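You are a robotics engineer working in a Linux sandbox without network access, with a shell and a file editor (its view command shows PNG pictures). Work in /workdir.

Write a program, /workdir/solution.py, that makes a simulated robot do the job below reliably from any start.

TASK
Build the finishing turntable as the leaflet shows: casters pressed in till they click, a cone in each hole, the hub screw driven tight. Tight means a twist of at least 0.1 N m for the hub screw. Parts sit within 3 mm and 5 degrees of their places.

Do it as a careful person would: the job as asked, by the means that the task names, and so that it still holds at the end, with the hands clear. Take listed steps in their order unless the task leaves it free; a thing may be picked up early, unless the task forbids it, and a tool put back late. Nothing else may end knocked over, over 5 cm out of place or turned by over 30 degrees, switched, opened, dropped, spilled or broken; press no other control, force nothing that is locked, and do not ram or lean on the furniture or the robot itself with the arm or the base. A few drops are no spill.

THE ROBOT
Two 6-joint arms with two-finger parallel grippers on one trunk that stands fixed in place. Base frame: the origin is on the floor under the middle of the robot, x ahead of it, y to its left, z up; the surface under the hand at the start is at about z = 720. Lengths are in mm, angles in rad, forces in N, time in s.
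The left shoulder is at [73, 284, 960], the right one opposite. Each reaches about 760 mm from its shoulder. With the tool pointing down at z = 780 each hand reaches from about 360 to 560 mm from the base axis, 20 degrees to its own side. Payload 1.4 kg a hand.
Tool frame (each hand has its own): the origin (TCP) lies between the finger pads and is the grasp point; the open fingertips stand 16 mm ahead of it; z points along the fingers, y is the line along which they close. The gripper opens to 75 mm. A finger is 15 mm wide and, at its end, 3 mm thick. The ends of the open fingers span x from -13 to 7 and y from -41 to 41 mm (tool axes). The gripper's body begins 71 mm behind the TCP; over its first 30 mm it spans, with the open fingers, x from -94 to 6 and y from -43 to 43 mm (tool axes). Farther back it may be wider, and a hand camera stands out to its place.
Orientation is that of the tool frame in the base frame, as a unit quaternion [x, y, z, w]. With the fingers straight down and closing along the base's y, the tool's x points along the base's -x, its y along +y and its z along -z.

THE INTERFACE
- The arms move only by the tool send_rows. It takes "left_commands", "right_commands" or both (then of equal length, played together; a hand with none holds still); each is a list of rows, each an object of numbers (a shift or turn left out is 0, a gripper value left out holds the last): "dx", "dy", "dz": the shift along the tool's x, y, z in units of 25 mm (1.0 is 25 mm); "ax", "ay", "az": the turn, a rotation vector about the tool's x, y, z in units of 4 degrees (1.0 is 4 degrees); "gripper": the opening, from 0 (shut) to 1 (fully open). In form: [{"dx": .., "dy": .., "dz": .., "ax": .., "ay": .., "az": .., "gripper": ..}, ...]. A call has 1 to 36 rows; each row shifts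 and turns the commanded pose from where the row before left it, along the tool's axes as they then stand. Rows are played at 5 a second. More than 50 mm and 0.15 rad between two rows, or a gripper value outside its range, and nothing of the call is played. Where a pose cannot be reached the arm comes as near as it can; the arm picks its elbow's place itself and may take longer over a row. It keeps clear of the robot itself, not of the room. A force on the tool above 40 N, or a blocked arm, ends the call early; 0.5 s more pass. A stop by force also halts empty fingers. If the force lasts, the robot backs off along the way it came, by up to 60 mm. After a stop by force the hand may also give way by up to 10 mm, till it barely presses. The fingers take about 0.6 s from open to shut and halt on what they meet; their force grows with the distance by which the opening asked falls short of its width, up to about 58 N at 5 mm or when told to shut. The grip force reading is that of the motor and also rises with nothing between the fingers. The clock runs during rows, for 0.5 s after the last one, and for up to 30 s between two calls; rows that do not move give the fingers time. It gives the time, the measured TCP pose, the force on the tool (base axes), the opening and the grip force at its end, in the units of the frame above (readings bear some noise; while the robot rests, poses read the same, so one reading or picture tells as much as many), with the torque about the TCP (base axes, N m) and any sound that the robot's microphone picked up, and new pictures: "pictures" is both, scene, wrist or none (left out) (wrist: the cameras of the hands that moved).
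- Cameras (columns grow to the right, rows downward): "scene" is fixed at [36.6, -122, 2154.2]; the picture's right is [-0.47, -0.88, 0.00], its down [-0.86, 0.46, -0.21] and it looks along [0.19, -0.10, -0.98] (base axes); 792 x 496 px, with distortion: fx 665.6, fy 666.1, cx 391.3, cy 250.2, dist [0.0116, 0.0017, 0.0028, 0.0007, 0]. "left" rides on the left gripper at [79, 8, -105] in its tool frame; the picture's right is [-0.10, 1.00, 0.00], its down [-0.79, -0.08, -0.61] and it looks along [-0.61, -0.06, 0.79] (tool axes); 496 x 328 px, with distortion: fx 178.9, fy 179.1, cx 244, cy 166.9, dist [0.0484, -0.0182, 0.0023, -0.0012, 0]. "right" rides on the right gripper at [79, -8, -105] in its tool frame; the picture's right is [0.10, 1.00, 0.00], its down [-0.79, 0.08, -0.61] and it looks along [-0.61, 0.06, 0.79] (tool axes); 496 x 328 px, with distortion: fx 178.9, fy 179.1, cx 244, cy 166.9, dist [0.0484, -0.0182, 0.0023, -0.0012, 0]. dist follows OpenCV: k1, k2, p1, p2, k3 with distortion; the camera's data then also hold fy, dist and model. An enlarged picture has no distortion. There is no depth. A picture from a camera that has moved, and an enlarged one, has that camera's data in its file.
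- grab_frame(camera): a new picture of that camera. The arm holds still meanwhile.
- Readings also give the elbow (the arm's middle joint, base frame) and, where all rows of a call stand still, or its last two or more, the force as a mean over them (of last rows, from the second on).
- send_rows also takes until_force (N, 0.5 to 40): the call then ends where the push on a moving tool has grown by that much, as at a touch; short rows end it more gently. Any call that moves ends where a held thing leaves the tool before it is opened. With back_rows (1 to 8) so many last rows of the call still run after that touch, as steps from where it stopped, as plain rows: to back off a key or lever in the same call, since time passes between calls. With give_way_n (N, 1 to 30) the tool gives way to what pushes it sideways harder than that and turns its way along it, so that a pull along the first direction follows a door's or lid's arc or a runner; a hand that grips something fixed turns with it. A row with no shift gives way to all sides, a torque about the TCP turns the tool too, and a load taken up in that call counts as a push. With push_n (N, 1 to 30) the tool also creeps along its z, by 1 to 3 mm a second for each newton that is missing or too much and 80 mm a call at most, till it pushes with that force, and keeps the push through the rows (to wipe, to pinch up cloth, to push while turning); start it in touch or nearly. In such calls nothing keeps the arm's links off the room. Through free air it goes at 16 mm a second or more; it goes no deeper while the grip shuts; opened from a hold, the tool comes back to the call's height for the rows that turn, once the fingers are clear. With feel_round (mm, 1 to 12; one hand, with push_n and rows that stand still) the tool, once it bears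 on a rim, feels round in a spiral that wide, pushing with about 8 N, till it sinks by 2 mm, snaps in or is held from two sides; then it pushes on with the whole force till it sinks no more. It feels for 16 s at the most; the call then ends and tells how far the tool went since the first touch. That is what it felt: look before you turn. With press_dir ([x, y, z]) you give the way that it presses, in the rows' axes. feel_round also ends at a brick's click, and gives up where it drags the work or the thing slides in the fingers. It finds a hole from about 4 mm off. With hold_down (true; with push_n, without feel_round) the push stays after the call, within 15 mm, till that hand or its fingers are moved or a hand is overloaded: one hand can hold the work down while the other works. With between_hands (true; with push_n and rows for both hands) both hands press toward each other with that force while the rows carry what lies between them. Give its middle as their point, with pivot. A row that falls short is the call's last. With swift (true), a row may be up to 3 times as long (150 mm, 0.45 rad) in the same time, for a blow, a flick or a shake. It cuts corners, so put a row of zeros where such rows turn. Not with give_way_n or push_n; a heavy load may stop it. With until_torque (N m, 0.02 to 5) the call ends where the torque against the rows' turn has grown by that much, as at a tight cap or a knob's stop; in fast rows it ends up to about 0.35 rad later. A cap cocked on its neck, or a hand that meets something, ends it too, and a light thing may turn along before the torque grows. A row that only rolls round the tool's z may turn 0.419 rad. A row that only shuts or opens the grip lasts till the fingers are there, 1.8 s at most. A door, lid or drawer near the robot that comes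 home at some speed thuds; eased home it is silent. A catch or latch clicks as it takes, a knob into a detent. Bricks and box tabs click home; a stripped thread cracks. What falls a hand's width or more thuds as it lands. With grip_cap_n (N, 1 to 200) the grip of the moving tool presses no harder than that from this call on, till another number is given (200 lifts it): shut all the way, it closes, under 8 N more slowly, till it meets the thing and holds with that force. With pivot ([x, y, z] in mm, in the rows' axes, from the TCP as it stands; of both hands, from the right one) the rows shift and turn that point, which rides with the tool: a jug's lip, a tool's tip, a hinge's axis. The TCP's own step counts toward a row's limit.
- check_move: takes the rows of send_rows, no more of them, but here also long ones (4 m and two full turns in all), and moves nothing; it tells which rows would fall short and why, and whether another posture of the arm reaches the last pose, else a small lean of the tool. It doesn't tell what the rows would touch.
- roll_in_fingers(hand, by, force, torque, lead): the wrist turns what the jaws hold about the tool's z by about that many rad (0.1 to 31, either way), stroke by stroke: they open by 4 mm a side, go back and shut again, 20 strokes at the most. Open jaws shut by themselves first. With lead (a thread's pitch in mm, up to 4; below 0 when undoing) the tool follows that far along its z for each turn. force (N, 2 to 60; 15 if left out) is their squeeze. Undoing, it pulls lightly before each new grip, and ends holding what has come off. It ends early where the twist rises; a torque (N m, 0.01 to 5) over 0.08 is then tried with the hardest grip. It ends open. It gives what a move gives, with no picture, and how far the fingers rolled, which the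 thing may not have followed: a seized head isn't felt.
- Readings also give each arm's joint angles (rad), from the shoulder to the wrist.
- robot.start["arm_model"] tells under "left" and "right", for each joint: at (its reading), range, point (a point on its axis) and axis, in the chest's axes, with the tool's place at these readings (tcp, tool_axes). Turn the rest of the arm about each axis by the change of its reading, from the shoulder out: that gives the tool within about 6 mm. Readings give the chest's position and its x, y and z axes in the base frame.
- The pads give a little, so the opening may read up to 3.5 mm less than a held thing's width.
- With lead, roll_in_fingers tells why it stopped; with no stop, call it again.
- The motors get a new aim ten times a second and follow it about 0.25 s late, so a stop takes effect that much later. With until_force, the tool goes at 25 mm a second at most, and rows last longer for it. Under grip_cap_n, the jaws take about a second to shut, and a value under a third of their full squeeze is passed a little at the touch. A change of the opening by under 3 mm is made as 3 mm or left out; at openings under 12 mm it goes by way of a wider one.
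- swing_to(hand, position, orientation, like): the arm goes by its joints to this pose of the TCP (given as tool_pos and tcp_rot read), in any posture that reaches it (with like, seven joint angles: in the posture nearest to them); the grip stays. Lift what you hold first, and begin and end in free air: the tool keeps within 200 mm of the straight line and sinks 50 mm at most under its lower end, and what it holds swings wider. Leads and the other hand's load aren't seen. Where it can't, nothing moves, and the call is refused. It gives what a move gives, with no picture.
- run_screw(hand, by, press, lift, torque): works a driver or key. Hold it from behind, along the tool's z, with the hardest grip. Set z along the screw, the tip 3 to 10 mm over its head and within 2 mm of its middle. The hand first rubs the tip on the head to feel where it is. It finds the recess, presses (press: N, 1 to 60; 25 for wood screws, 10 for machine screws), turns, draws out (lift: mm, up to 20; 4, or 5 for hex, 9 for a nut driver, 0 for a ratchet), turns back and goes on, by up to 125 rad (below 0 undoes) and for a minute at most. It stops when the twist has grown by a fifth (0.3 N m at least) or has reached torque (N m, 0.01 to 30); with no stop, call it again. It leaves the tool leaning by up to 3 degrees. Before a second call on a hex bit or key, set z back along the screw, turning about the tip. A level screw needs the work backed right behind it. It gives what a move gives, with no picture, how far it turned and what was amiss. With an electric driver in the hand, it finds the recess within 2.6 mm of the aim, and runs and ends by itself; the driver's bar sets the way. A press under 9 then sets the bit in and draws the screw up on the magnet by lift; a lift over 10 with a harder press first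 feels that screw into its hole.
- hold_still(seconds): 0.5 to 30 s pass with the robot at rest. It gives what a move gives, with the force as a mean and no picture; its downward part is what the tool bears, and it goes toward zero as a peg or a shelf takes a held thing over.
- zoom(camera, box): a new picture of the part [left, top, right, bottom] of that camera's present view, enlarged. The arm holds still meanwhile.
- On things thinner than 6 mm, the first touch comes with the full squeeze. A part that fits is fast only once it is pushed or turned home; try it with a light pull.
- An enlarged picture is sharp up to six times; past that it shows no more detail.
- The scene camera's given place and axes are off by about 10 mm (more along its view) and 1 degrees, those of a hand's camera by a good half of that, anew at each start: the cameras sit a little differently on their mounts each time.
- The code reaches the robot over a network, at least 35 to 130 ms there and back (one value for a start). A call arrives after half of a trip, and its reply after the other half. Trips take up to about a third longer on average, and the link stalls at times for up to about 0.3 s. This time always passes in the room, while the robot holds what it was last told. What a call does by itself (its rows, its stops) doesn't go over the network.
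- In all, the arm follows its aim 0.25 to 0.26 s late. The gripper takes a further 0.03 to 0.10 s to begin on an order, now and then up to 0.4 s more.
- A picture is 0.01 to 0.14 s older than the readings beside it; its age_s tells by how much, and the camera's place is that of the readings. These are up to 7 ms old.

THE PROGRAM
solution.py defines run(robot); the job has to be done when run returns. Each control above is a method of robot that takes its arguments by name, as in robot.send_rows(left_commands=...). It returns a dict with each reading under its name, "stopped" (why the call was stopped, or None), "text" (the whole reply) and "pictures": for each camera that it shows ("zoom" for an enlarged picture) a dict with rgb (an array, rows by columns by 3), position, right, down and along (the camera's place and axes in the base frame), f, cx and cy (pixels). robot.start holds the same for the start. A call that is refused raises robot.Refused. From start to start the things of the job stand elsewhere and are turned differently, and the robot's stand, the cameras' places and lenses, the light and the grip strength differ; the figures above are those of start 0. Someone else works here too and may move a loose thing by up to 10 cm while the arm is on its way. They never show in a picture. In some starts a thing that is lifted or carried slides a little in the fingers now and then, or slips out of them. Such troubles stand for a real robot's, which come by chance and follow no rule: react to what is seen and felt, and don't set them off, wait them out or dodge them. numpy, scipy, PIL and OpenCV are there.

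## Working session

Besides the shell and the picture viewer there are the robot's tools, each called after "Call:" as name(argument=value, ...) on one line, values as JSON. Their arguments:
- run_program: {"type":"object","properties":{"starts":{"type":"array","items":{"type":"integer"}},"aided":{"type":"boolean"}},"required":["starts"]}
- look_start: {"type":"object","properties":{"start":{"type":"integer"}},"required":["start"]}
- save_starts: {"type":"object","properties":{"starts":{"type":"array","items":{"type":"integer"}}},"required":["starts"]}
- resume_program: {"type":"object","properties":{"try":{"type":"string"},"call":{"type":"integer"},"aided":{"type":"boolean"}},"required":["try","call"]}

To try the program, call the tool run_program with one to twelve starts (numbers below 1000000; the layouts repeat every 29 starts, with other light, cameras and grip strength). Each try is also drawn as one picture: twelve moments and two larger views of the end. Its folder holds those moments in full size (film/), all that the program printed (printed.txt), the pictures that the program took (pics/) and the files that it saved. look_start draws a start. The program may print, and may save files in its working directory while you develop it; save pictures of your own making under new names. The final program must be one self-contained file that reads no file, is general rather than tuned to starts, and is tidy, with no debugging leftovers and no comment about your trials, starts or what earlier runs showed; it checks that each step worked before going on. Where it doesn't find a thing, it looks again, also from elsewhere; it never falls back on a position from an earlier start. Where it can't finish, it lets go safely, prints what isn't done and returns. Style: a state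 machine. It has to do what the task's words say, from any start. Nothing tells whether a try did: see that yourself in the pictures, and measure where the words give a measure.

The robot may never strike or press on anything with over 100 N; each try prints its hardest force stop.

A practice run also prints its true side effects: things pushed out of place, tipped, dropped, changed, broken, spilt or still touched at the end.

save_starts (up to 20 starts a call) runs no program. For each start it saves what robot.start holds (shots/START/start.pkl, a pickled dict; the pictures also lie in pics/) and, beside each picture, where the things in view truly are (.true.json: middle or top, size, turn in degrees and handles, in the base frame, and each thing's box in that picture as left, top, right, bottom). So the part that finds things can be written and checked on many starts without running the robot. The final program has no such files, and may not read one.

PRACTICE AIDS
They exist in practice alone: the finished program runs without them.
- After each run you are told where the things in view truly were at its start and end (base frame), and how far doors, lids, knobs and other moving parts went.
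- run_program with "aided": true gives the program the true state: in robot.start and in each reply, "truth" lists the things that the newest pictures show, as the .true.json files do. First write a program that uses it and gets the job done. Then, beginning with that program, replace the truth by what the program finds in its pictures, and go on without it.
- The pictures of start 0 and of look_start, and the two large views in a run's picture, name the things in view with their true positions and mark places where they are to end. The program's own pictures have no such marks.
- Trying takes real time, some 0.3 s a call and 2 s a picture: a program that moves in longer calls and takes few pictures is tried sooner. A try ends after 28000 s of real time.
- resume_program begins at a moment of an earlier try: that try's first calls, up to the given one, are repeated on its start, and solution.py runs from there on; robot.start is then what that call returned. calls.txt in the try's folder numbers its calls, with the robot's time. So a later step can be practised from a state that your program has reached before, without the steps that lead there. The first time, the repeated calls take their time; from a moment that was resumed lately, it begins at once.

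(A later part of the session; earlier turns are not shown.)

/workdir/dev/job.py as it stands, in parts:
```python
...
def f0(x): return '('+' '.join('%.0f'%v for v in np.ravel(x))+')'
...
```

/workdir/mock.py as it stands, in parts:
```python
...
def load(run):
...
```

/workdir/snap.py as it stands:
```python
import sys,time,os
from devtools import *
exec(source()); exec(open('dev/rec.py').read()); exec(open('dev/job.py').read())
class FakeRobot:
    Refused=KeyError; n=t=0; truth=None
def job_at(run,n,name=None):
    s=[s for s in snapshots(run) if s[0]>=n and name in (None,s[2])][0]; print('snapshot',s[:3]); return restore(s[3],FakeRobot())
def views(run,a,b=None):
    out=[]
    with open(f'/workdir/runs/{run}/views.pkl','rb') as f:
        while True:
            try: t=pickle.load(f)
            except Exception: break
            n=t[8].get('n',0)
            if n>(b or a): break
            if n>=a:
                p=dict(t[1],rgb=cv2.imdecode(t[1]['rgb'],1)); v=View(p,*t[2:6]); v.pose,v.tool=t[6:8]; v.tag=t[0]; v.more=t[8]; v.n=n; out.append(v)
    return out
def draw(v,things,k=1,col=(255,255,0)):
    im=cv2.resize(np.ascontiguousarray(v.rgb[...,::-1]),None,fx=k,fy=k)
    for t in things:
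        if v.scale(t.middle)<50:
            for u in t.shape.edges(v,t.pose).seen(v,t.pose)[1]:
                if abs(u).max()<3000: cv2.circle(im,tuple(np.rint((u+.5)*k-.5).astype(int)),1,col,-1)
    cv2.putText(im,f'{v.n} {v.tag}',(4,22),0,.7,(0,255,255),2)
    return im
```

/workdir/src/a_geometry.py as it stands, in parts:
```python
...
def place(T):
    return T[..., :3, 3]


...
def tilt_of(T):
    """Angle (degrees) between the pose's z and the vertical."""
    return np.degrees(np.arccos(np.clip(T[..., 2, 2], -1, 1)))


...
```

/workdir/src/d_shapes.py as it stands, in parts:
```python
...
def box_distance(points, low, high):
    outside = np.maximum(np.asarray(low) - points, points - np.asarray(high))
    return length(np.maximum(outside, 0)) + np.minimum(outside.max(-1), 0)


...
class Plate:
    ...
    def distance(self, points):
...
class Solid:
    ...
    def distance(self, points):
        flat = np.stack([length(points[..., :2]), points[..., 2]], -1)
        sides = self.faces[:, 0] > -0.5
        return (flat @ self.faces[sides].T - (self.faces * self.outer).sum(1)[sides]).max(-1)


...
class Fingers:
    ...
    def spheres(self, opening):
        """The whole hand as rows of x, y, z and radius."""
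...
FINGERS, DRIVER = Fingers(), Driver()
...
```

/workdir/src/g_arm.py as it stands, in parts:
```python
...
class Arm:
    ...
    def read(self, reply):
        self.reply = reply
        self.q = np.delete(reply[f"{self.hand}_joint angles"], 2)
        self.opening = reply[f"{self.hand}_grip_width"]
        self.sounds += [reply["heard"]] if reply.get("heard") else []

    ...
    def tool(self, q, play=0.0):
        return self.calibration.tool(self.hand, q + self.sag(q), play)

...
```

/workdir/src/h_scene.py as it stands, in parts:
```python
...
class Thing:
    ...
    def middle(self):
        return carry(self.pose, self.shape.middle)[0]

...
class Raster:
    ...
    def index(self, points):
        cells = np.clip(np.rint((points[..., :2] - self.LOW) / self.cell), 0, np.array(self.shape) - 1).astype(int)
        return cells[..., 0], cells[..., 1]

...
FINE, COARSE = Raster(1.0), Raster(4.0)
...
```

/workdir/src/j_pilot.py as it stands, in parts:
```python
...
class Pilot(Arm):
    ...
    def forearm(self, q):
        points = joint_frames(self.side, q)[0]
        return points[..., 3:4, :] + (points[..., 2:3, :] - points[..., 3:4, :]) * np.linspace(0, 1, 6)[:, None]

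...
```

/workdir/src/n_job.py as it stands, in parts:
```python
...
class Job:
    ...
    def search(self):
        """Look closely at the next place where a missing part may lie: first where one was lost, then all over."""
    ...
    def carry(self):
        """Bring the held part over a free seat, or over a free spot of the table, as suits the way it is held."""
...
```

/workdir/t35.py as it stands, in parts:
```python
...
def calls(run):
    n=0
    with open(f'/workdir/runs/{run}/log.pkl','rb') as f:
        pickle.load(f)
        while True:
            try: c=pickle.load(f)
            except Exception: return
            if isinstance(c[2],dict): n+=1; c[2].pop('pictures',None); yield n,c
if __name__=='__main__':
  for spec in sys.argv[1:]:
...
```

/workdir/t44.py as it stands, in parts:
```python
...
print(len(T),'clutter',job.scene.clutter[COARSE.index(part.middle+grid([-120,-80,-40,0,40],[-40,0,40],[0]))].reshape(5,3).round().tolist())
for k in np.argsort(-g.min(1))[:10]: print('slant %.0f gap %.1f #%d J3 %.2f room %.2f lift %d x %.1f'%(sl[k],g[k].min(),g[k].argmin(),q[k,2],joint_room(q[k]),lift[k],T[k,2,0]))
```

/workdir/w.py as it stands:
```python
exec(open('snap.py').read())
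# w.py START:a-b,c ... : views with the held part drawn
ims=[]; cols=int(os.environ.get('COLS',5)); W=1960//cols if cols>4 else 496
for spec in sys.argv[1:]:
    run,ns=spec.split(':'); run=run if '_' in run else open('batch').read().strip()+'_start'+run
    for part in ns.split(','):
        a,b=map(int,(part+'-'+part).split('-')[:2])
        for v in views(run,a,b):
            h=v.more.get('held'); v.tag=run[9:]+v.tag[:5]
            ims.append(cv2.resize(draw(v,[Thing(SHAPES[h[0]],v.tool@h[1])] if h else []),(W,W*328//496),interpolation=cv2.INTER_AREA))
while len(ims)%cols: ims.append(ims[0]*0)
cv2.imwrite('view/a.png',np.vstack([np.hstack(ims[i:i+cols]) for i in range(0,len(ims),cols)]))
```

View /workdir/view/a.png

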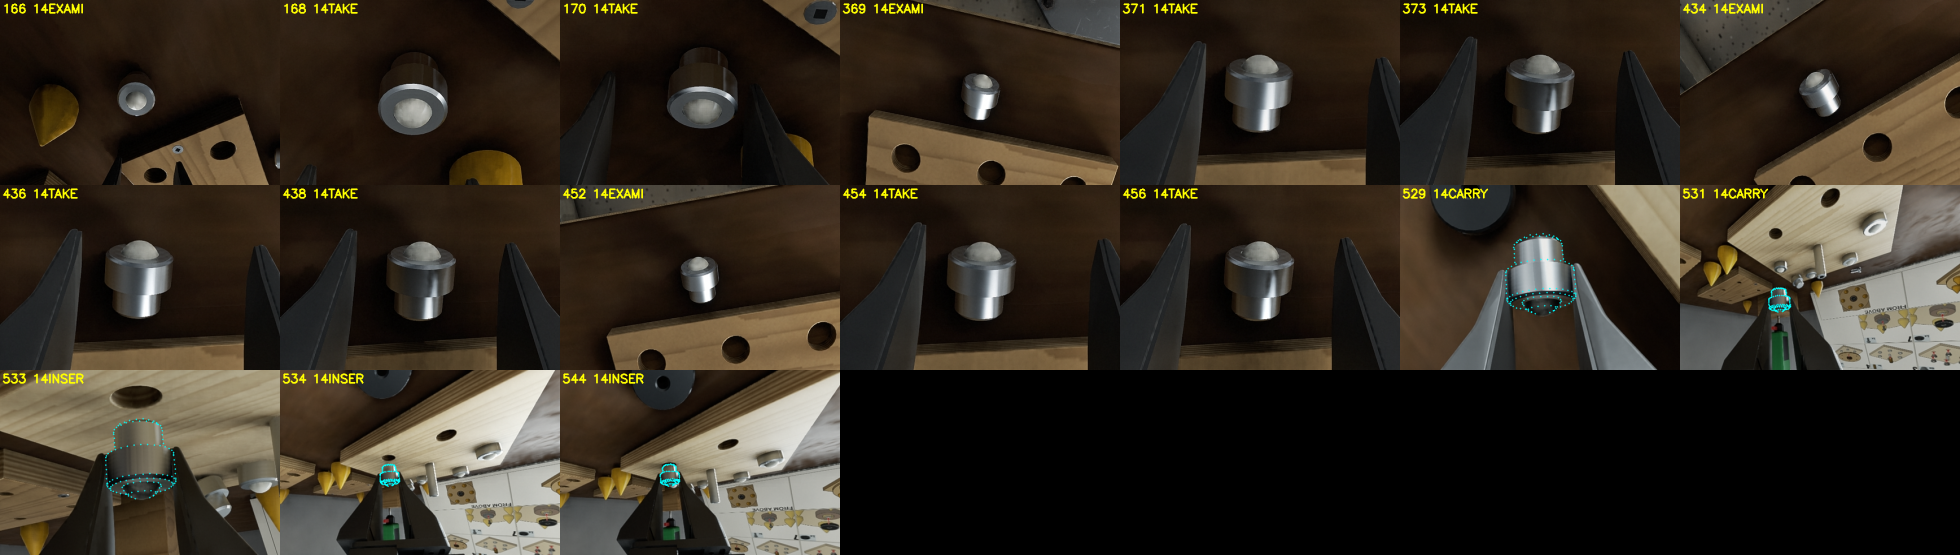

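```bash
cd /workdir && cat t38.py | head -30; cat > t46.py <<'E'
exec(open('snap.py').read())
exec(open('t35.py').read().split('if __name__')[0]) if False else None
# t46.py RUN n_state n_call hand : what the hand is near at a call
run,n,m,hand=sys.argv[1],int(sys.argv[2]),int(sys.argv[3]),sys.argv[4]
job=job_at(run,n); arm=job.cell.arms[hand]
recs=[]
with open(f'runs/{run}/log.pkl','rb') as f:
    while True:
        try: recs.append(pickle.load(f))
        except Exception: break
print(len(recs),[type(x) for x in recs[m]])
r=recs[m][2]; q=np.delete(r[f'{hand}_joint angles'],2); op=r[f'{hand}_grip_width']
T=arm.tool(q); print('q',q.round(2),'op',op,'tcp',place(T).round(1),'tool x',T[:3,0].round(2),'z',T[:3,2].round(2),'F',r[f'{hand}_contact_force'])
S=FINGERS.spheres(op); P=carry(T,S[:,:3]); sc=job.scene
for t in [*sc.fixtures.values(),*sc.loose,*sc.fitted]:
    d=t.distance(P)-S[:,3]
    if d.min()<25: print(t.shape.name,t.middle.round(),'gap %.1f'%d.min(),S[d.argmin()].round(),P[d.argmin()].round())
for nm,d in (('clutter',P[:,2]-sc.clutter[COARSE.index(P)]),('shelf',box_distance(P,*sc.SHELF))):
    d=d-S[:,3]; print(nm,'%.1f'%d.min(),S[d.argmin()].round(),P[d.argmin()].round())
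print('forearm',(sc.distance(arm.forearm(q),list(sc.arms.values()))-45).round())
E
python t46.py 031_start14 369 378 right; python t46.py 031_start14 531 542 left; python t46.py 031_start14 166 175 right
```

```text
from t35 import *
# t38.py START a b name : calls with true pose of the nearest such thing
run,a,b,name=sys.argv[1:5]; run=open('batch').read().strip()+'_start'+run if '_' not in run else run
for n,c in calls(run):
    if int(a)<=n<=int(b):
        r=c[2]; h=c[1].get('hand') or c[1].get('camera') or ('left' if 'left_commands' in c[1] else 'right'); h=h if h in('left','right') else 'right'
        p=np.array(r.get(h+'_tool_pos',[0,0,0])); T=[t for t in r.get('truth') or [] if name in t['name']]
        if c[0]=='zoom':
            t=min(T,key=lambda t:np.linalg.norm(np.array(t['centre'])-last)) if T else None; print(n,'zoom',t and (t['centre'],t['tilt']))
        else:
            last=p; print(n,c[0][:4],h[0],len(c[1].get(h+'_commands',[])),p,'F',np.array(r[h+'_contact_force']),'w',r[h+'_grip_width'],np.round(np.delete(r[h+'_joint angles'],2),2).tolist() if len(sys.argv)>5 else '',r.get('heard') or '',(r.get('stopped') or '')[:150])
    else: last=np.array(c[2].get('right_tool_pos',[0,0,0]))
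snapshot (369, 620.4, 'PLAN')
928 [<class 'str'>, <class 'dict'>, <class 'dict'>]
q [0.17 0.83 1.98 0.9  1.28 0.03] op 43.4 tcp [ 226.9 -219.2  757.9] tool x [-0.81 -0.05  0.58] z [-0.58  0.19 -0.8 ] F [0.3, -1.5, 17.8]
caster tray [ 326. -173.  729.] gap 12.9 [-82.  34. -58.  12.] [ 329. -193.  763.]
caster [ 230. -217.  737.] gap 9.3 [ -7. -23.  14.   2.] [ 223. -239.  738.]
clutter 16.5 [ -7. -23.  14.   2.] [ 223. -239.  738.]
shelf 12.5 [  86.    0. -114.   26.] [ 222. -245.  898.]
forearm [135. 157. 148. 152. 156. 156.]
snapshot (531, 918.3, 'INSERT')
928 [<class 'str'>, <class 'dict'>, <class 'dict'>]
q [ 0.81  0.57  2.18 -0.35  1.69  0.2 ] op 20.2 tcp [369.4   7.2 759.4] tool x [-0.67  0.41 -0.62] z [ 0.53 -0.33 -0.78] F [1.4, -2.1, 2.1]
base [434.  35. 731.] gap 2.2 [ 4. 12. 14.  2.] [381.  14. 746.]
clutter 23.9 [ 4. 12. 14.  2.] [381.  14. 746.]
shelf 48.4 [  86.    0. -114.   26.] [252.  80. 795.]
forearm [ 68.  83. 110. 141. 142. 155.]
snapshot (166, 303.8, 'PLAN')
928 [<class 'str'>, <class 'dict'>, <class 'dict'>]
q [-0.09  0.33  2.55  0.04  1.77  0.8 ] op 44.2 tcp [ 300.2 -319.2  745.4] tool x [-0.55  0.79 -0.27] z [ 0.18 -0.21 -0.96] F [1.5, 0.2, -1.7]
caster [ 307. -320.  732.] gap 6.2 [-2. 24.  6.  2.] [ 322. -308.  740.]
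cone [ 357. -335.  744.] gap 18.9 [-12.  24.   6.   2.] [ 328. -316.  743.]
clutter 8.0 [  4. -24.  14.   2.] [ 281. -333.  730.]
shelf 22.6 [  86.    0. -114.   26.] [ 233. -228.  832.]
forearm [ 81.  96.  91. 101. 111. 113.]
```

```bash
cd /workdir && cat t35.py; for d in runs/031_start*; do awk -v R=${d#runs/031_start} '/^#/{if(s!="" && (k>3||bad))print R,h,s; s="";k=0;bad=0; if($4=="INSERT")h=$1" "$5; else h=""} /peck depth/{s=s" "$3;k++} /touch corr/{s=s"t"} /lowered/{s=s"L"$2} /^INSERT:/{s=s" FAIL";bad=1} /^    held/{l=$7} ' $d/out.txt; done
```

```text
import pickle,sys,re,numpy as np
np.set_printoptions(precision=1,suppress=True,linewidth=200)
def calls(run):
    n=0
    with open(f'/workdir/runs/{run}/log.pkl','rb') as f:
        pickle.load(f)
        while True:
            try: c=pickle.load(f)
            except Exception: return
            if isinstance(c[2],dict): n+=1; c[2].pop('pictures',None); yield n,c
if __name__=='__main__':
  for spec in sys.argv[1:]:
    run,a,b,name=spec.split(':'); run=open('batch').read().strip()+'_start'+run if '_' not in run else run; a,b=int(a),int(b)
    text=open(f'runs/{run}/out.txt').read(); pecks={int(n):float(d) for d,n in re.findall(r'peck depth (\S+) #(\d+)',text) if a<=int(n)<=b}
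    C=dict(calls(run)); print(run); rows=[]
    for n,d in pecks.items():
        m=next(k for k in range(n+1,n+40) if C[k][0]=='zoom'); hand=C[n][1]; hand='left' if 'left_commands' in hand else 'right'
        p=np.array(C[n][1].get('x',C[n][2][hand+'_tool_pos'])); T=[t for t in C[m][2]['truth'] if name in t['name']]
        t=min(T,key=lambda t:np.linalg.norm(np.array(t['centre'])-p)); B=[t for t in C[m][2]['truth'] if ('platter' if name in('cone','washer','screw') else 'base') in t['name']]
        print('  #%d d%.1f'%(n,d),t['centre'],'t',t['tilt'],B and (B[0]['centre'],B[0]['yaw']),'F',np.array(C[n][2][hand+'_contact_force']))
1 #74 caster  2.9t -2.3t 0.0t 5.9L3.7
12 #183 caster  4.6 3.5t -2.5t -0.2t 7.1L1.3
12 #257 caster  3.6t -3.6t 0.8t -1.1t 0.7t 5.6L2.0
12 #403 caster  4.4 2.2t -2.9t -0.1t 2.9 3.2 0.3t FAIL
12 #481 caster  3.6t -3.4t -0.0t 4.1 4.1 2.5 2.1 FAIL
12 #805 cone  4.3 3.5t -2.2t 5.0L1.8
12 #1141 screw  -1.0t -0.9t 0.3t 0.5t -0.4t 0.0t 0.5t -0.6t FAIL
12 #1236 screw  0.1t -0.4t -0.2t 0.4t -0.3t 0.2t -0.6t 0.9t FAIL
12 #1356 screw  0.0t 1.0 0.6t -0.5t 0.6t 0.0t -0.1t 0.5t FAIL
12 #1433 screw  0.5t 0.2t 0.1t -0.3t 6.6L-0.3
14 #80 caster  0.9t 3.3 -1.7t 5.6L1.5
14 #155 caster  FAIL
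14 #198 caster  0.6t 0.9t 0.4t -1.4t 0.3t 0.1t 7.9L1.4
14 #531 caster  4.5 4.3 4.6 2.9t -2.4t 0.9t 3.0 FAIL
14 #605 caster  4.7 1.7t -1.0t 0.6t -0.4t 0.9t -1.5t FAIL
14 #683 caster  4.6 1.6t 3.8 0.9t -1.3t -0.2t 0.3t FAIL
15 #468 cone  -0.5t 0.7t 4.4 -0.4t 5.5L1.6
17 #174 caster  4.7 2.9t -3.0t 5.8L0.9
17 #579 cone  3.7t -3.7t 3.4 4.8L3.3
17 #651 cone  4.6 3.6t -3.7t 0.0t 4.6L3.9
17 #717 washer  0.4t 0.6t 0.2t -1.0t 3.6L-0.5
18 #222 caster  0.5t 4.2 -0.4t -0.6t 4.2 1.1 0.1t FAIL
18 #292 caster  5.0 2.2t -1.2t -0.4t 2.6 4.8L1.8
18 #384 caster  2.7t -0.6t -0.4t -0.1t 5.2L1.9
18 #663 cone  0.6t 4.0 0.5t -0.2t 0.8t -1.2t 5.4L2.0
22 #238 caster  3.1t -1.3t 0.3t -0.9t 4.7L4.0
22 #361 caster  0.3t -0.2t 0.7t -2.3t 2.3 1.9 0.3t FAIL
22 #779 cone  4.6 5.0 -0.6t -0.1t -0.2t -0.1t 0.1t FAIL
22 #898 washer  -1.1t 2.1 2.1 3.0L0.3
26 #94 caster  -0.6t 4.2 1.0 4.7L2.2
3 #122 caster  -0.3t -0.5t 0.8t 7.2L2.2
3 #550 cone  0.3t 0.1t 0.2t -0.4t 7.3L1.1
3 #653 cone  -0.8 1.1 1.9 1.2 5.0L2.3
3 #830 screw  3.9t 5.6L3.4 6.0L4.3 5.7L4.9 5.5L3.7 -0.1t 5.8L5.3 5.8L5.2 FAIL
3 #953 screw  -0.4t -0.5t 7.2L6.2 0.2t -0.2t 0.6t 5.3L2.5 -0.2t FAIL
3 #1045 screw  -0.4t 0.8t -0.5t 6.4L4.6 5.8L2.0
4 #315 caster  1.8t 0.7t -1.6t -0.7t 0.3t 0.8t 0.5t FAIL
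4 #400 caster  2.1t -2.2t 0.1t 0.3t -0.4t 0.3t -0.0t FAIL
4 #477 caster  4.2 1.4t 0.4t -0.8t 5.9L2.2
4 #819 cone  4.4 4.9 1.3t -0.0t 0.1t 3.7 4.5 FAIL
4 #894 cone  1.2t -0.2t -0.4t 0.1t -0.4t 3.3 3.7 FAIL
4 #958 cone  3.6t -3.6t 0.1t -0.2t 0.4t -0.7t -0.3t FAIL
8 #159 caster  1.1t -1.1t 0.7t -0.3t 5.5L3.5
```

```bash
cd /workdir && cat > t47.py <<'E'
from t35 import *
import glob
# true depth at pecks that were followed by a picture in contact
out=[]
for d in sorted(glob.glob('runs/03[01]_start*')):
    run=d[5:]; text=open(d+'/out.txt').read(); C=dict(calls(run)); shape=None; lines=text.split('\n'); first=True
    for i,l in enumerate(lines):
        m=re.match(r'#\d+ \S+ \S+ (\w+) (\w+)',l)
        if m: shape=m[2]; first=True; base=0
        m=re.search(r'peck depth (\S+) #(\d+)',l)
        if m and shape in('caster','cone'):
            dep,n=float(m[1]),int(m[2])
            if n+1 in C and C[n+1][0]=='zoom' and 'held' in lines[i+1]:
                hand='left' if 'left_commands' in C[n][1] else 'right'; p=np.array(C[n][2][hand+'_tool_pos'])
                T=[t for t in C[n+1][2]['truth'] if shape in t['name']]
                if T:
                    t=min(T,key=lambda t:np.linalg.norm(np.array(t['centre'])-p)); out.append((shape,first,dep,(753 if shape=='caster' else 790)-t['centre'][2],t['tilt']))
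                first=False
for s in ('caster','cone'):
    a=np.array([o[1:] for o in out if o[0]==s and o[1]],float)
    for lo,hi in ((-9,-1),(-1,0),(0,1),(1,1.5),(1.5,2),(2,2.5),(2.5,3),(3,4.1)):
        k=(a[:,1]>=lo)&(a[:,1]<hi); print(s,lo,hi,k.sum(),a[k,2].astype(int).tolist()[:30])
E
python t47.py
```

```text
caster -9 -1 0 []
caster -1 0 5 [1, 0, 0, 0, 1]
caster 0 1 16 [1, 2, 1, 1, 1, 2, 1, 1, 1, 1, 2, 0, 2, 0, 0, 2]
caster 1 1.5 20 [1, 2, 1, 2, 2, 2, 2, 0, 2, 2, 2, 2, 1, 3, 1, 2, 2, 2, 1, 2]
caster 1.5 2 11 [2, 1, 2, 2, 2, 1, 2, 1, 2, 0, 2]
caster 2 2.5 7 [2, 2, 2, 2, 3, 2, 3]
caster 2.5 3 7 [2, 2, 4, 2, 3, 3, 4]
caster 3 4.1 5 [2, 5, 4, 4, 2]
cone -9 -1 2 [0, 0]
cone -1 0 10 [3, 4, 4, 2, 1, 0, 0, 0, 0, 0]
cone 0 1 7 [0, 1, 1, 0, 0, 1, 0]
cone 1 1.5 3 [1, 0, 1]
cone 1.5 2 1 [1]
cone 2 2.5 3 [1, 1, 0]
cone 2.5 3 0 []
cone 3 4.1 7 [3, 4, 4, 4, 4, 4, 4]
```

```bash
cd /workdir && cat > t48.py <<'E'
from t35 import *
run,a,b,h=sys.argv[1],int(sys.argv[2]),int(sys.argv[3]),sys.argv[4]
for n,c in calls(run):
    if a<=n<=b and c[0]!='zoom':
        r=c[2]; print(n,c[0][:4],len(c[1].get(h+'_commands',[])),np.array(r[h+'_tool_pos']),'F',np.array(r[h+'_contact_force']),'tq',r[h+'_ft_torque'],np.round(np.delete(r[h+'_joint angles'],2),3).tolist())
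E
python t48.py 031_start14 370 379 right; sed -n '/^#8[67][0-9] /,/^#9[0-2][0-9] /p' runs/031_start18/out.txt | cut -c1-140 | head -40;  COLS=6 python w.py 18:870-935
```

```text
370 send 13 [ 237.9 -222.9  784. ] F [0.3 0.5 1.1] tq [-0.08, 0.04, 0.0] [0.155, 0.7, 2.025, 0.949, 1.281, 0.033]
372 send 10 [ 235.8 -221.2  751.7] F [-2.3 -1.7  7.3] tq [-0.36, -0.78, -0.17] [0.164, 0.81, 2.014, 0.864, 1.279, 0.03]
374 send 3 [ 235.8 -221.4  751.8] F [-1.2 -0.7 15.3] tq [-0.69, -1.57, -0.03] [0.164, 0.819, 2.004, 0.874, 1.281, 0.031]
375 send 3 [ 235.6 -221.3  752.4] F [-0.3 -0.6 16.7] tq [-0.73, -1.69, 0.04] [0.164, 0.824, 1.997, 0.885, 1.281, 0.031]
376 send 3 [ 235.5 -221.2  752.5] F [-0.3 -1.2 16.9] tq [-0.72, -1.68, 0.05] [0.166, 0.826, 1.995, 0.887, 1.281, 0.031]
377 send 3 [ 235.5 -221.3  752.6] F [-0.4  1.1 17. ] tq [-0.73, -1.66, 0.04] [0.164, 0.826, 1.995, 0.888, 1.281, 0.031]
378 send 3 [ 235.6 -221.3  753.4] F [ 0.3 -1.5 17.8] tq [-0.78, -1.77, 0.09] [0.166, 0.833, 1.984, 0.902, 1.281, 0.031]
379 send 0 [ 235.6 -221.3  753.4] F [ 0.4 -0.2 16.1] tq [-0.76, -1.75, 0.08] [0.166, 0.833, 1.984, 0.902, 1.281, 0.031]
#867 1308s cpu117 CHECK cone 3
    plate platter 0.76 sight 0.93 (-0.2 -0.4 0.2 0.8) #868
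#868 1308s cpu118 CHOOSE washer 2
#868 1308s cpu118 REVIEW washer 2
    plate platter 0.78 sight 0.98 (-0.2 1.0 -1.2 -0.2) #871
    plate platter 0.76 sight 1.00 (-0.2 0.1 -0.2 1.9) #874
    seat True 0.6 mm 0.8 deg 0.68 (1.0 1.0) (568 -77 784) T(573 -71 782)t0
    seat True 0.1 mm 0.9 deg 0.70 (1.0 1.0) (551 -10 784) T(554 -4 782)t0
    seat True 0.5 mm 0.9 deg 0.67 (1.0 1.0) (483 9 784) T(487 15 782)t0
    seat True 0.8 mm 0.6 deg 0.71 (1.0 1.0) (433 -40 783) T(437 -35 782)t0
    seat True 0.4 mm 1.3 deg 0.75 (1.0 1.0) (451 -108 783) T(456 -103 782)t0
    seat True 0.1 mm 0.7 deg 0.69 (1.0 1.0) (518 -126 784) T(524 -121 782)t0
#874 1321s cpu118 CHOOSE washer 2
#874 1321s cpu119 EXAMINE washer 2
    found 0s washer(285 113 724)t0 a1.29 T(287 117 724)t0
#877 1332s cpu119 PLAN washer 2
    plan 0s right cost 2.3 seat(501 -59 785) t0 slant 10/10 open 48.0
#877 1332s cpu120 TAKE washer 2
    reloc (-1.2 0.6 -0.2)
    reloc (-0.9 0.5 -0.6)
    steer 5 (0.2 1.3 -16.8) -> (0.2 2.0 -15.3)  J3 1.24
TAKE: the fingers don't get round the washer
#887 1355s cpu121 RECOVER washer 2
#892 1361s cpu121 CHOOSE washer 2
#892 1361s cpu121 EXAMINE washer 2
    found 0s washer(285 112 725)t0 a1.29 T(287 117 724)t0
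#895 1372s cpu121 PLAN washer 2
    plan 0s right cost 2.1 seat(501 -59 785) t0 slant 0/0 open 48.0
#895 1372s cpu123 TAKE washer 2
    reloc (-1.8 1.6 -0.5)
    reloc (0.4 -0.6 -1.1)
    steer 5 (2.9 2.3 -18.0) -> (2.5 2.7 -16.1)  J3 0.95
TAKE: the fingers don't get round the washer
#906 1396s cpu123 RECOVER washer 2
```

View /workdir/view/a.png

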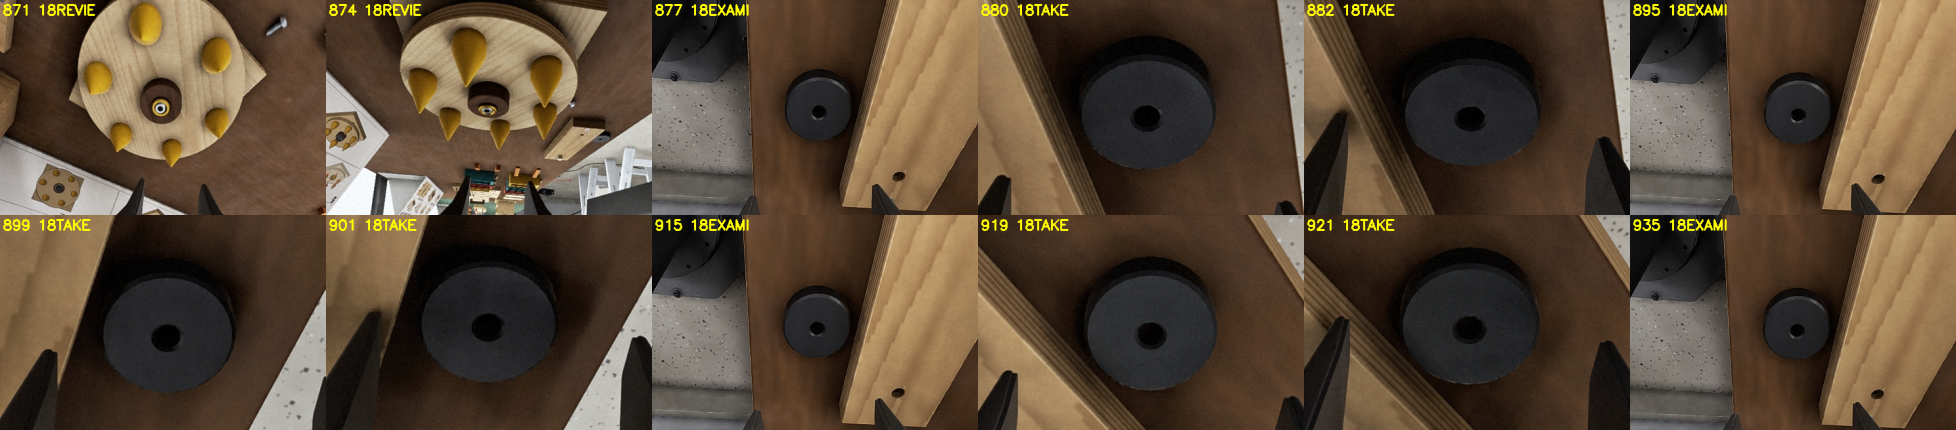

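```bash
cd /workdir && cat > t49.py <<'E'
exec(open('snap.py').read())
from t35 import calls
run,n=sys.argv[1],int(sys.argv[2]); job=job_at(run,n)
seen={}
for m,c in calls(run):
    if m>n+10: break
    if c[2].get('truth') and c[0]=='zoom':
        for t in c[2]['truth']:
            if m>n-int(sys.argv[3]): seen[t['name'],round(t['centre'][0]/8),round(t['centre'][1]/8)]=(m,t['centre'],t.get('tilt'))
for k,v in sorted(seen.items()): print(k[0],v)
for t in [*job.scene.fixtures.values(),*job.scene.loose]: print(t.shape.name,f0(t.middle),'t%.0f a%.2f'%(tilt_of(t.pose),t.agreement),end='; ')
E
python t49.py 031_start14 369 30 | cut -c1-1500; cat src/f_plates.py
```

```text
snapshot (369, 620.4, 'PLAN')
ball caster (373, [242.0, -220.0, 731.0], 72)
ball caster (373, [316.0, -324.0, 732.0], 0)
ball caster (373, [447.0, -34.0, 743.0], 0)
ball caster (373, [502.0, -32.0, 752.0], 155)
ball caster (373, [502.0, -2.0, 743.0], 0)
ball caster (373, [502.0, 62.0, 743.0], 0)
bronze sleeve (373, [513.0, 211.0, 743.0], 0)
hub washer (373, [323.0, 44.0, 724.0], 0)
painting cone (373, [367.0, -340.0, 743.0], 0)
painting cone (373, [387.0, -143.0, 743.0], 0)
painting cone (373, [382.0, -88.0, 743.0], 0)
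painting cone (373, [462.0, 187.0, 743.0], 0)
painting cone (373, [571.0, -261.0, 743.0], 0)
painting cone (373, [593.0, -23.0, 743.0], 0)
turntable base (373, [447.0, 30.0, 753.0], 0)
turntable platter (373, [446.0, 354.0, 734.0], 0)
base (432 35 730) t0 a1.00; platter (430 359 726) t0 a1.00; cone tray (466 -200 729) t0 a1.00; caster tray (326 -173 729) t0 a1.00; driver block (591 -149 755) t0 a1.00; driver (589 -147 846) t1 a1.00; hub tray (271 250 729) t0 a1.00; cone (371 -84 742) t0 a1.06; cone (560 -255 744) t0 a1.05; cone (448 193 744) t0 a1.05; cone (580 -16 743) t0 a0.97; sleeve (500 216 741) t0 a0.80; cone (374 -142 751) t0 a0.52; screw (586 69 725) t81 a1.20; caster (305 -320 733) t0 a1.45; cone (357 -335 744) t0 a0.99; washer (310 46 725) t0 a1.15; caster (230 -217 737) t72 a1.39; 
# ---------------------------------------------------------------- finding the wooden plates

def find_holes(view, height):
    """Dark round spots in wood, as rows of x, y and radius on a level plane."""
    red = view.smooth[..., 0]
    size = int(np.clip(26 * view.scale(view.at_height(view.size / 2, height)), 25, 121)) | 1
    around = cv2.morphologyEx(red, cv2.MORPH_CLOSE, np.ones((size, size), np.uint8))
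    dark = ((red < 0.66 * around) & (around > 50) & (view.clear > 0)).astype(np.uint8)
    holes = []
    for contour in cv2.findContours(dark, cv2.RETR_LIST, cv2.CHAIN_APPROX_NONE)[0]:
        if not 8 <= len(contour) <= 4 * size:
            continue
        rim = view.at_height(contour[:, 0], height)[:, :2]
        middle = (rim.min(0) + rim.max(0)) / 2
        radii = length(rim - middle)
        radius = radii.mean() + 0.5 / view.scale(np.r_[middle, height])
        if 2.5 < radius < 11.5 and radii.std() < 0.22 * radius:
            holes.append(np.r_[middle, radius])
    return np.array(holes).reshape(-1, 3)


def match_holes(plate, holes, least):
    """Ways to lay a plate's hole pattern on found holes: (pattern indices, found holes, heading, middle)."""
    found = holes[abs(holes[:, 2] / plate.hole_radius - 1) < 0.3]
    if not least <= len(found) <= 40:
        return []
    spots, pattern = found[:, 0] + 1j * found[:, 1], plate.holes[:, 0] + 1j * plate.holes[:, 1]
    i, j = np.triu_indices(len(spots), 1)
    a, b = np.nonzero(~np.eye(len(pattern), dtype=bool))
    factor = (spots[j] - spots[i])[:, None] / (pattern[b] - pattern[a])
    middle = spots[i][:, None] - factor * pattern[a]
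    fits = abs(abs(factor) - 1) < 0.14
    factor, middle = factor[fits], middle[fits]
    gaps = abs((middle[:, None] + factor[:, None] * pattern)[..., None] - spots)
    near = gaps.min(2) < 7.0
    matches = []
    for k in np.argsort(-(near * (1 - gaps.min(2) / 30)).sum(1)):
        if near[k].sum() < least or len(matches) == 3:
            break
        if all(abs(middle[k] - other[3]) > 20 for other in matches):
            matches.append((np.nonzero(near[k])[0], found[gaps[k].argmin(1)[near[k]]], np.angle(factor[k]), middle[k]))
    return matches


def find_plate(plate, view, holes, height, spread=(4.0, 15.0)):
    """The best fit of a plate whose underside is at about the given height, or None."""
    best = None
    prior = spread_matrix((spread[0], spread[0], 60), (100, 100, spread[1]))
    for indices, found, heading, middle in match_holes(plate, holes, 4):
        pixels = view.project(np.c_[found[:, :2], np.full(len(found), height + plate.thickness)])
        level = T = leaning([middle.real, middle.imag, height], np.degrees(heading), 0)
        points = np.array([plate.hole(index) for index in indices])
        for _ in range(4):
            gap = (pixels - view.project(carry(T, points))).ravel()
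            J = np.array([(view.project(carry(nudged(T, 1e-4 * e), points)) - pixels).ravel() + gap
                          for e in np.eye(6)]).T / 1e-4
            T = nudged(T, np.linalg.solve(J.T @ J + prior, J.T @ gap + prior @ step_between(T, level)))
        square = len(plate.half) == 2 and plate.half[0] == plate.half[1]
        for angle in (0, 60, 120) if square else (0,):
            start = T @ turn(2, np.radians(angle))
            fit = fit_pose(plate, start, [view], prior, (2.5, 1.5, 1.0), level @ turn(2, np.radians(angle)))
            if fit.in_sight > 0.45 and fit.support > 0.55 and (best is None or fit.support > best.support):
                best = fit
    return best


LEVEL = spread_matrix((0.05, 0.05, 30), (30, 30, 0.1))


def find_outline(plate, views, ignored, height, headings):
    """A plate's fit at the likeliest of some headings, told by its outline against the table, or None.
    The ignored cells of the coarse raster speak neither for nor against it."""
    seen, bare = from_above(views, height + plate.thickness, BARE)
    wooden = np.where((seen > 0.05) & ~ignored, 1 - 2 * bare, 0).astype(np.float32)
    span = COARSE.cell * np.arange(-34, 35)
    trials = []
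    for heading in headings:
        depth = plate.distance(carry(turn(2, -np.radians(heading)), grid(span, span, plate.middle[:, 2]))).reshape(len(span), -1)
        inside, around = depth < -2, (depth > 4) & (depth < 20)
        match = cv2.filter2D(wooden, -1, (inside / inside.sum() - around / around.sum()).astype(np.float32))
        cell = np.unravel_index(match.argmax(), match.shape)
        trials.append((match.max(), leaning([*(COARSE.LOW + COARSE.cell * np.array(cell)), height], heading, 0)))
    match, start = max(trials, key=lambda trial: trial[0])
    fits = [fit_pose(plate, start @ turn(2, angle), views, LEVEL, (8.0, 4.0, 2.0, 1.2)) for angle in (0, np.pi)]
    return max(fits, key=lambda fit: fit.support) if match > 0.7 else None


def likely_poses(shape, view, pose, span, spin, steps=4):
    """Distinct level poses, the likeliest first, that lie up to so many steps, a span (mm) and a spin (degrees) from a pose."""
    across = np.linspace(-span, span, 2 * steps + 1)
    gap = max(0.6 * span / steps, 1.5)
    x, y, angle = grid(across, across, np.linspace(-spin, spin, 2 * int(spin / (1.3 * gap)) + 1)).T
    poses, edges = shift(x, y) @ pose @ turn(2, np.radians(angle)), shape.edges(view, pose)
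    merit = np.concatenate([edge_score(edges, some, view, gap) for some in np.array_split(poses, len(poses) // 1000 + 1)])
    merit -= 0.01 * ((x ** 2 + y ** 2) / span ** 2 + (angle / max(spin, 1)) ** 2)
    while merit.max() > -1:
        best = merit.argmax()
        yield poses[best]
        merit[(np.hypot(x - x[best], y - y[best]) < 4 * gap) & (abs(angle - angle[best]) < 3 * gap)] = -1


def cone_votes(view, poses):
    """How yellow (-1 to 1; 0 if hidden) a view is where cones would stand at these poses."""
    uv = view.project(carry(poses, np.r_[ring(9, 15, 8), ring(6, 24, 6), ring(2, 33, 3)]))
    return (view.open_at(uv) * (2 * sample(view.colours()[..., YELLOW].copy(), uv) - 1)).mean(-1)


def turn_platter(view, T, filled):
    """The platter's pose, turned to suit the cones and empty holes that a view shows;
    filled tells in which holes cones are expected."""
    angles = np.arange(0, 360, 1.5)
    turned = T @ turn(2, np.radians(angles))
    poses = turned @ shift(*PLATTER.hole(0))
    cones = cone_votes(view, poses @ shift(z=-8))
    holes = edge_score(Edges.circle(PLATTER.hole_radius, 0, 16, contrast=1), poses, view.without_yellow(), 1.3) - 0.3
    away = np.minimum(angles, 360 - angles)
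    merit = -0.15 * np.minimum(away / 15, 1) - 0.15 * np.minimum(away / 60, 1.5)
    for k, full in enumerate(filled):
        merit += np.roll(np.maximum(cones * (1 if full else 0.6), holes * (0.6 if full else 1)), -k * len(angles) // 6)
    return turned[merit.argmax()]


def find_driver(views):
    """The poses of the driver's block and of the driver standing in it, or None."""
    bars = []
    for view in views:
        maps = view.colours()
        beside_green = cv2.dilate((maps[..., GREEN] > 0.7).astype(np.uint8), disc(view.focal / 18))
        rows, columns = np.nonzero(maps[..., RED] * beside_green * view.clear)
        if len(rows) > 3:
            bars.append((view, view.at_height([np.median(columns), np.median(rows)], DRIVER.REST + DRIVER.BAR[:, 2].mean())))
    if not bars:
        return None
    views, bar = [view for view, _ in bars], np.median([point for _, point in bars], axis=0)
    across = np.arange(-45, 46, 3.0)
    spots = grid(bar[0] + across, bar[1] + across, [TABLE], range(0, 180, 10))
    poses = leaning(spots[:, :3], spots[:, 3], 0)
    scores = np.zeros(len(poses))
    for heading in range(0, 180, 10):
        some = spots[:, 3] == heading
        scores[some] = sum(edge_score(BLOCK.edges(view, placed(poses[some][0], bar * [1, 1, 0] + [0, 0, TABLE])), poses[some], view, 3.0)
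                           for view in views)
    block = fit_pose(BLOCK, poses[scores.argmax()], views, LEVEL, (5.0, 3.0, 1.5, 1.0))
    away = place(block.pose) - bar
    start = leaning([*place(block.pose)[:2], DRIVER.REST], np.degrees(np.arctan2(away[1], away[0])), 0)
    driver = fit_pose(DRIVER, start, views, spread_matrix((0.5, 0.5, 10), 0.5))
    return (block.pose, driver.pose) if block.support > 0.35 else None


def pin(view, shape, pose, others):
    """Shift a view's camera so that it shows a shape at its pose; other things help to find it."""
    across = np.arange(-7, 7.1, 0.7)
    moves = shift(*(grid(across, across, [0]) @ view.pose[:3, :3].T).T)
    scores = sum(edge_score(thing.edges(view, T), moves @ T, view, 0.8) for thing, T in [(shape, pose), *others])
    view.pose = inverse(moves[scores.argmax()]) @ view.pose
    fit = fit_pose(shape, pose, [view], spread_matrix(1, (2, 2, 0.3), view.pose[:3, :3]), (2.0, 1.2, 0.8, 0.6))
    view.pose = shift(*(carry(pose, shape.middle) - carry(fit.pose, shape.middle))[0]) @ view.pose
    return fit.support


def find_bit(views, guess, span):
    """The pose of the driver's bit, up to a span (mm) off the guess, and how well the views bear it out."""
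    lines = []
    for view in views:
        sight = unit((place(guess) - view.eye) * [1, 1, 0])
        poses = np.array([nudged(guess, np.r_[sight * np.radians(lean), np.cross([0, 0, offset], sight)])
                          for offset, lean in grid(np.arange(-span, span, 0.4), np.arange(-4, 4.1, 0.4))])
        start = poses[edge_score(SHAFT.edges(view, guess), poses, view, 0.6).argmax()]
        lines.append(fit_pose(SHAFT, start, [view], spread_matrix(1, (3, 3, 0.1)), (1.5, 1, 0.6)))
    information = spread_matrix(4, (10, 10, 0.01)) + sum(line.information for line in lines)
    pose = nudged(guess, np.linalg.solve(information, sum(line.information @ step_between(guess, line.pose) for line in lines)))
    poses = pose @ shift(z=np.arange(-span, span, 0.4))
    pose = poses[sum(edge_score(BIT.edges(view, pose), poses, view, 0.8) for view in views).argmax()]
    pose = fit_pose(BIT, pose, views, spread_matrix(0.01, (0.01, 0.01, 2)), (1.5, 1, 0.6)).pose
    return pose, min(line.support for line in lines)
```

```bash
cd /workdir; sed -n '/FETCH_DRIVER/,$p' runs/031_start4/out.txt | cut -c1-120 | grep -v "pin \|CHOOSE" | head -64; COLS=6 python w.py 4:1222-1240 17:860-870; grep -n "RETURN_DRIVER\|FETCH_DR" runs/031_start{3,12,15,17,22}/out.txt | cut -c1-100
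```

```text
#1222 1758s cpu175 FETCH_DRIVER  0
    steer 5 (1.6 -1.9 -2.3) -> (-0.7 -0.9 -0.5)  J3 1.56
FETCH_DRIVER: the fingers shut to 54.7 mm on the driver
#1232 1777s cpu176 RECOVER  0
#1234 1779s cpu176 FETCH_DRIVER  0
FETCH_DRIVER: the driver wasn't in front of the hand
#1240 1792s cpu178 RECOVER  0
#1242 1795s cpu178 FETCH_DRIVER  0
    steer 5 (-0.9 -0.7 -2.7) -> (-2.4 -1.1 -1.7)  J3 1.05
    grip 42.5
#1253 1813s cpu178 SEAT_BIT  0
    plate platter 0.65 sight 1.00 (-0.3 2.8 -1.4 1.2) #1261
    bit 0.46 vs guess (4.7 -0.7 1.9) miss (5.5 2.0 29.4) tilt 1.7
    steer 2 (-2.8 0.8 -4.4) -> (-0.2 -0.4 -2.6) tilt 0.3 J3 1.91
    bit 0.52 vs guess (-0.0 0.5 0.5) miss (2.8 0.1 9.1) tilt 0.2
    bit 0.51 vs guess (-0.3 0.3 2.2) miss (-4.4 -2.1 0.2) tilt 2.3
    steer 5 (3.4 2.2 1.0) -> (0.6 -0.1 -0.5) tilt 1.1 J3 1.91
    bit 0.45 vs guess (0.7 -0.3 -0.4) miss (1.9 0.4 6.6) tilt 1.0
    bit 0.48 vs guess (1.3 -4.2 0.3) miss (0.1 -6.3 -2.5) tilt 1.7
    steer 5 (-1.7 -0.1 -1.1) -> (-2.0 -0.1 -2.0) tilt 0.4 J3 1.93
    bit 0.52 vs guess (0.3 4.7 -0.9) miss (3.5 6.9 7.4) tilt 0.8
    steer 5 (1.2 0.9 2.2) -> (-1.1 -0.3 0.0) tilt 0.5 J3 1.93
    bit 0.48 vs guess (-0.4 -0.1 0.5) miss (2.0 1.3 7.0) tilt 0.3
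    bit 0.47 vs guess (1.5 -5.8 -0.7) miss (-0.7 -6.3 -2.9) tilt 1.0
    steer 0 (0.2 0.5 -0.9) -> (0.2 0.5 -0.9) tilt 0.1 J3 1.93
    bit 0.52 vs guess (-1.0 4.6 -3.5) miss (2.3 6.4 6.5) tilt 0.7
    steer 5 (-0.1 3.0 1.0) -> (-0.7 -0.3 -0.6) tilt 0.6 J3 1.92
    bit 0.51 vs guess (0.2 2.3 3.8) miss (2.6 3.0 10.4) tilt 1.1
    steer 4 (-0.1 -2.1 -4.4) -> (-0.3 -0.0 -4.0) tilt 0.9 J3 1.92
    bit 0.48 vs guess (-0.0 -1.9 -0.2) miss (3.9 -1.2 10.6) tilt 0.3
    steer 5 (-1.4 2.1 -4.6) -> (0.3 -1.9 -1.3) tilt 0.9 J3 1.92
    bit 0.52 vs guess (0.1 1.0 0.3) miss (1.5 3.8 7.6) tilt 0.9
    steer 5 (0.4 -3.1 -1.6) -> (-0.8 -1.1 -1.8) tilt 0.5 J3 1.92
    bit 0.52 vs guess (1.0 -1.5 -1.0) miss (4.8 0.6 7.9) tilt 0.4
    steer 5 (-2.8 0.1 -1.9) -> (-0.0 -0.1 -0.3) tilt 0.8 J3 1.91
    bit 0.54 vs guess (-2.1 2.8 0.6) miss (0.8 1.5 7.0) tilt 0.3
    bit 0.49 vs guess (1.7 -1.7 0.6) miss (-2.5 0.7 -1.0) tilt 1.4
    steer 1 (0.8 -0.1 -0.2) -> (0.4 0.3 0.5) tilt 0.6 J3 1.91
    bit 0.49 vs guess (-0.8 0.9 -0.8) miss (0.2 1.7 5.6) tilt 0.7
    steer 5 (1.2 -1.2 0.4) -> (2.3 0.6 1.0) tilt 0.8 J3 1.91
    bit 0.49 vs guess (-0.1 -0.3 0.8) miss (-1.5 -0.6 5.6) tilt 0.8
    steer 5 (2.9 1.1 0.4) -> (0.5 -0.7 -2.4) tilt 0.6 J3 1.91
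    bit 0.50 vs guess (0.0 1.1 -0.1) miss (1.7 2.1 8.3) tilt 0.5
    steer 2 (0.3 -1.4 -2.3) -> (-0.2 -0.5 -3.2) tilt 0.3 J3 1.91
    bit 0.47 vs guess (0.2 -0.9 0.6) miss (1.5 -0.1 8.3) tilt 0.5
    bit 0.41 vs guess (0.3 -6.2 -1.8) miss (-0.9 -6.5 -1.9) tilt 1.2
    steer 5 (-1.7 -0.2 -1.0) -> (-0.2 -0.3 -0.6) tilt 0.2 J3 1.91
    bit 0.58 vs guess (-0.6 6.3 -0.6) miss (3.3 8.2 8.1) tilt 1.0
    steer 5 (-3.2 0.1 1.0) -> (-0.2 0.5 0.8) tilt 0.3 J3 1.94
    bit 0.52 vs guess (0.2 1.0 0.8) miss (1.9 1.0 6.9) tilt 1.4
    bit 0.52 vs guess (1.2 -1.6 0.9) miss (-1.7 -0.2 -2.1) tilt 1.3
    steer 1 (-0.4 1.1 0.9) -> (0.0 -0.1 0.9) tilt 1.2 J3 1.94
    bit 0.51 vs guess (-0.9 0.1 -0.1) miss (0.3 0.7 4.5) tilt 1.3
    bit 0.53 vs guess (0.9 -0.5 0.5) miss (-1.0 -0.3 -1.9) tilt 0.7
#1491 2262s cpu197 DRIVE  0
    HEARD click #1503
#1505 2290s cpu197 RETURN_DRIVER  0
    steer 0 (-0.6 0.2 -1.5) -> (-0.6 0.2 -1.5) tilt 1.1 J3 0.76
    steer 0 (0.7 0.1 -3.0) -> (0.7 0.1 -3.0) tilt 1.1 J3 0.71
    steer 0 (-0.2 -0.9 -0.9) -> (-0.2 -0.9 -0.9) tilt 1.2 J3 0.69
    steer 5 (-2.2 -1.1 -0.3) -> (7.0 0.6 2.1) tilt 1.6 J3 0.80
    steer 1 (1.8 3.3 0.1) -> (0.0 0.2 1.1) tilt 1.6 J3 0.83
    steer 5 (-1.0 0.2 -2.6) -> (-3.9 0.2 -4.6) tilt 1.3 J3 0.81
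    steer 3 (-2.6 -1.8 0.1) -> (-0.1 -0.6 -3.4) tilt 1.1 J3 0.73
runs/031_start3/out.txt:619:#1105 1712s cpu154 FETCH_DRIVER  0
runs/031_start3/out.txt:665:#1217 1959s cpu166 RETURN_DRIVER  0
runs/031_start12/out.txt:911:#1492 2107s cpu174 FETCH_DRIVER  0
runs/031_start12/out.txt:928:#1540 2214s cpu178 RETURN_DRIVER  0
runs/031_start15/out.txt:464:#788 1376s cpu140 FETCH_DRIVER  0
runs/031_start15/out.txt:481:#839 1498s cpu143 RETURN_DRIVER  0
runs/031_start17/out.txt:529:#846 1380s cpu178 FETCH_DRIVER  0
runs/031_start17/out.txt:547:#896 1481s cpu181 RETURN_DRIVER  0
runs/031_start17/out.txt:582:RETURN_DRIVER: the bit didn't go into the block
runs/031_start17/out.txt:584:#1103 1817s cpu183 RETURN_DRIVER  0
runs/031_start22/out.txt:614:#989 1605s cpu139 FETCH_DRIVER  0
runs/031_start22/out.txt:715:#1228 2119s cpu158 RETURN_DRIVER  0
```

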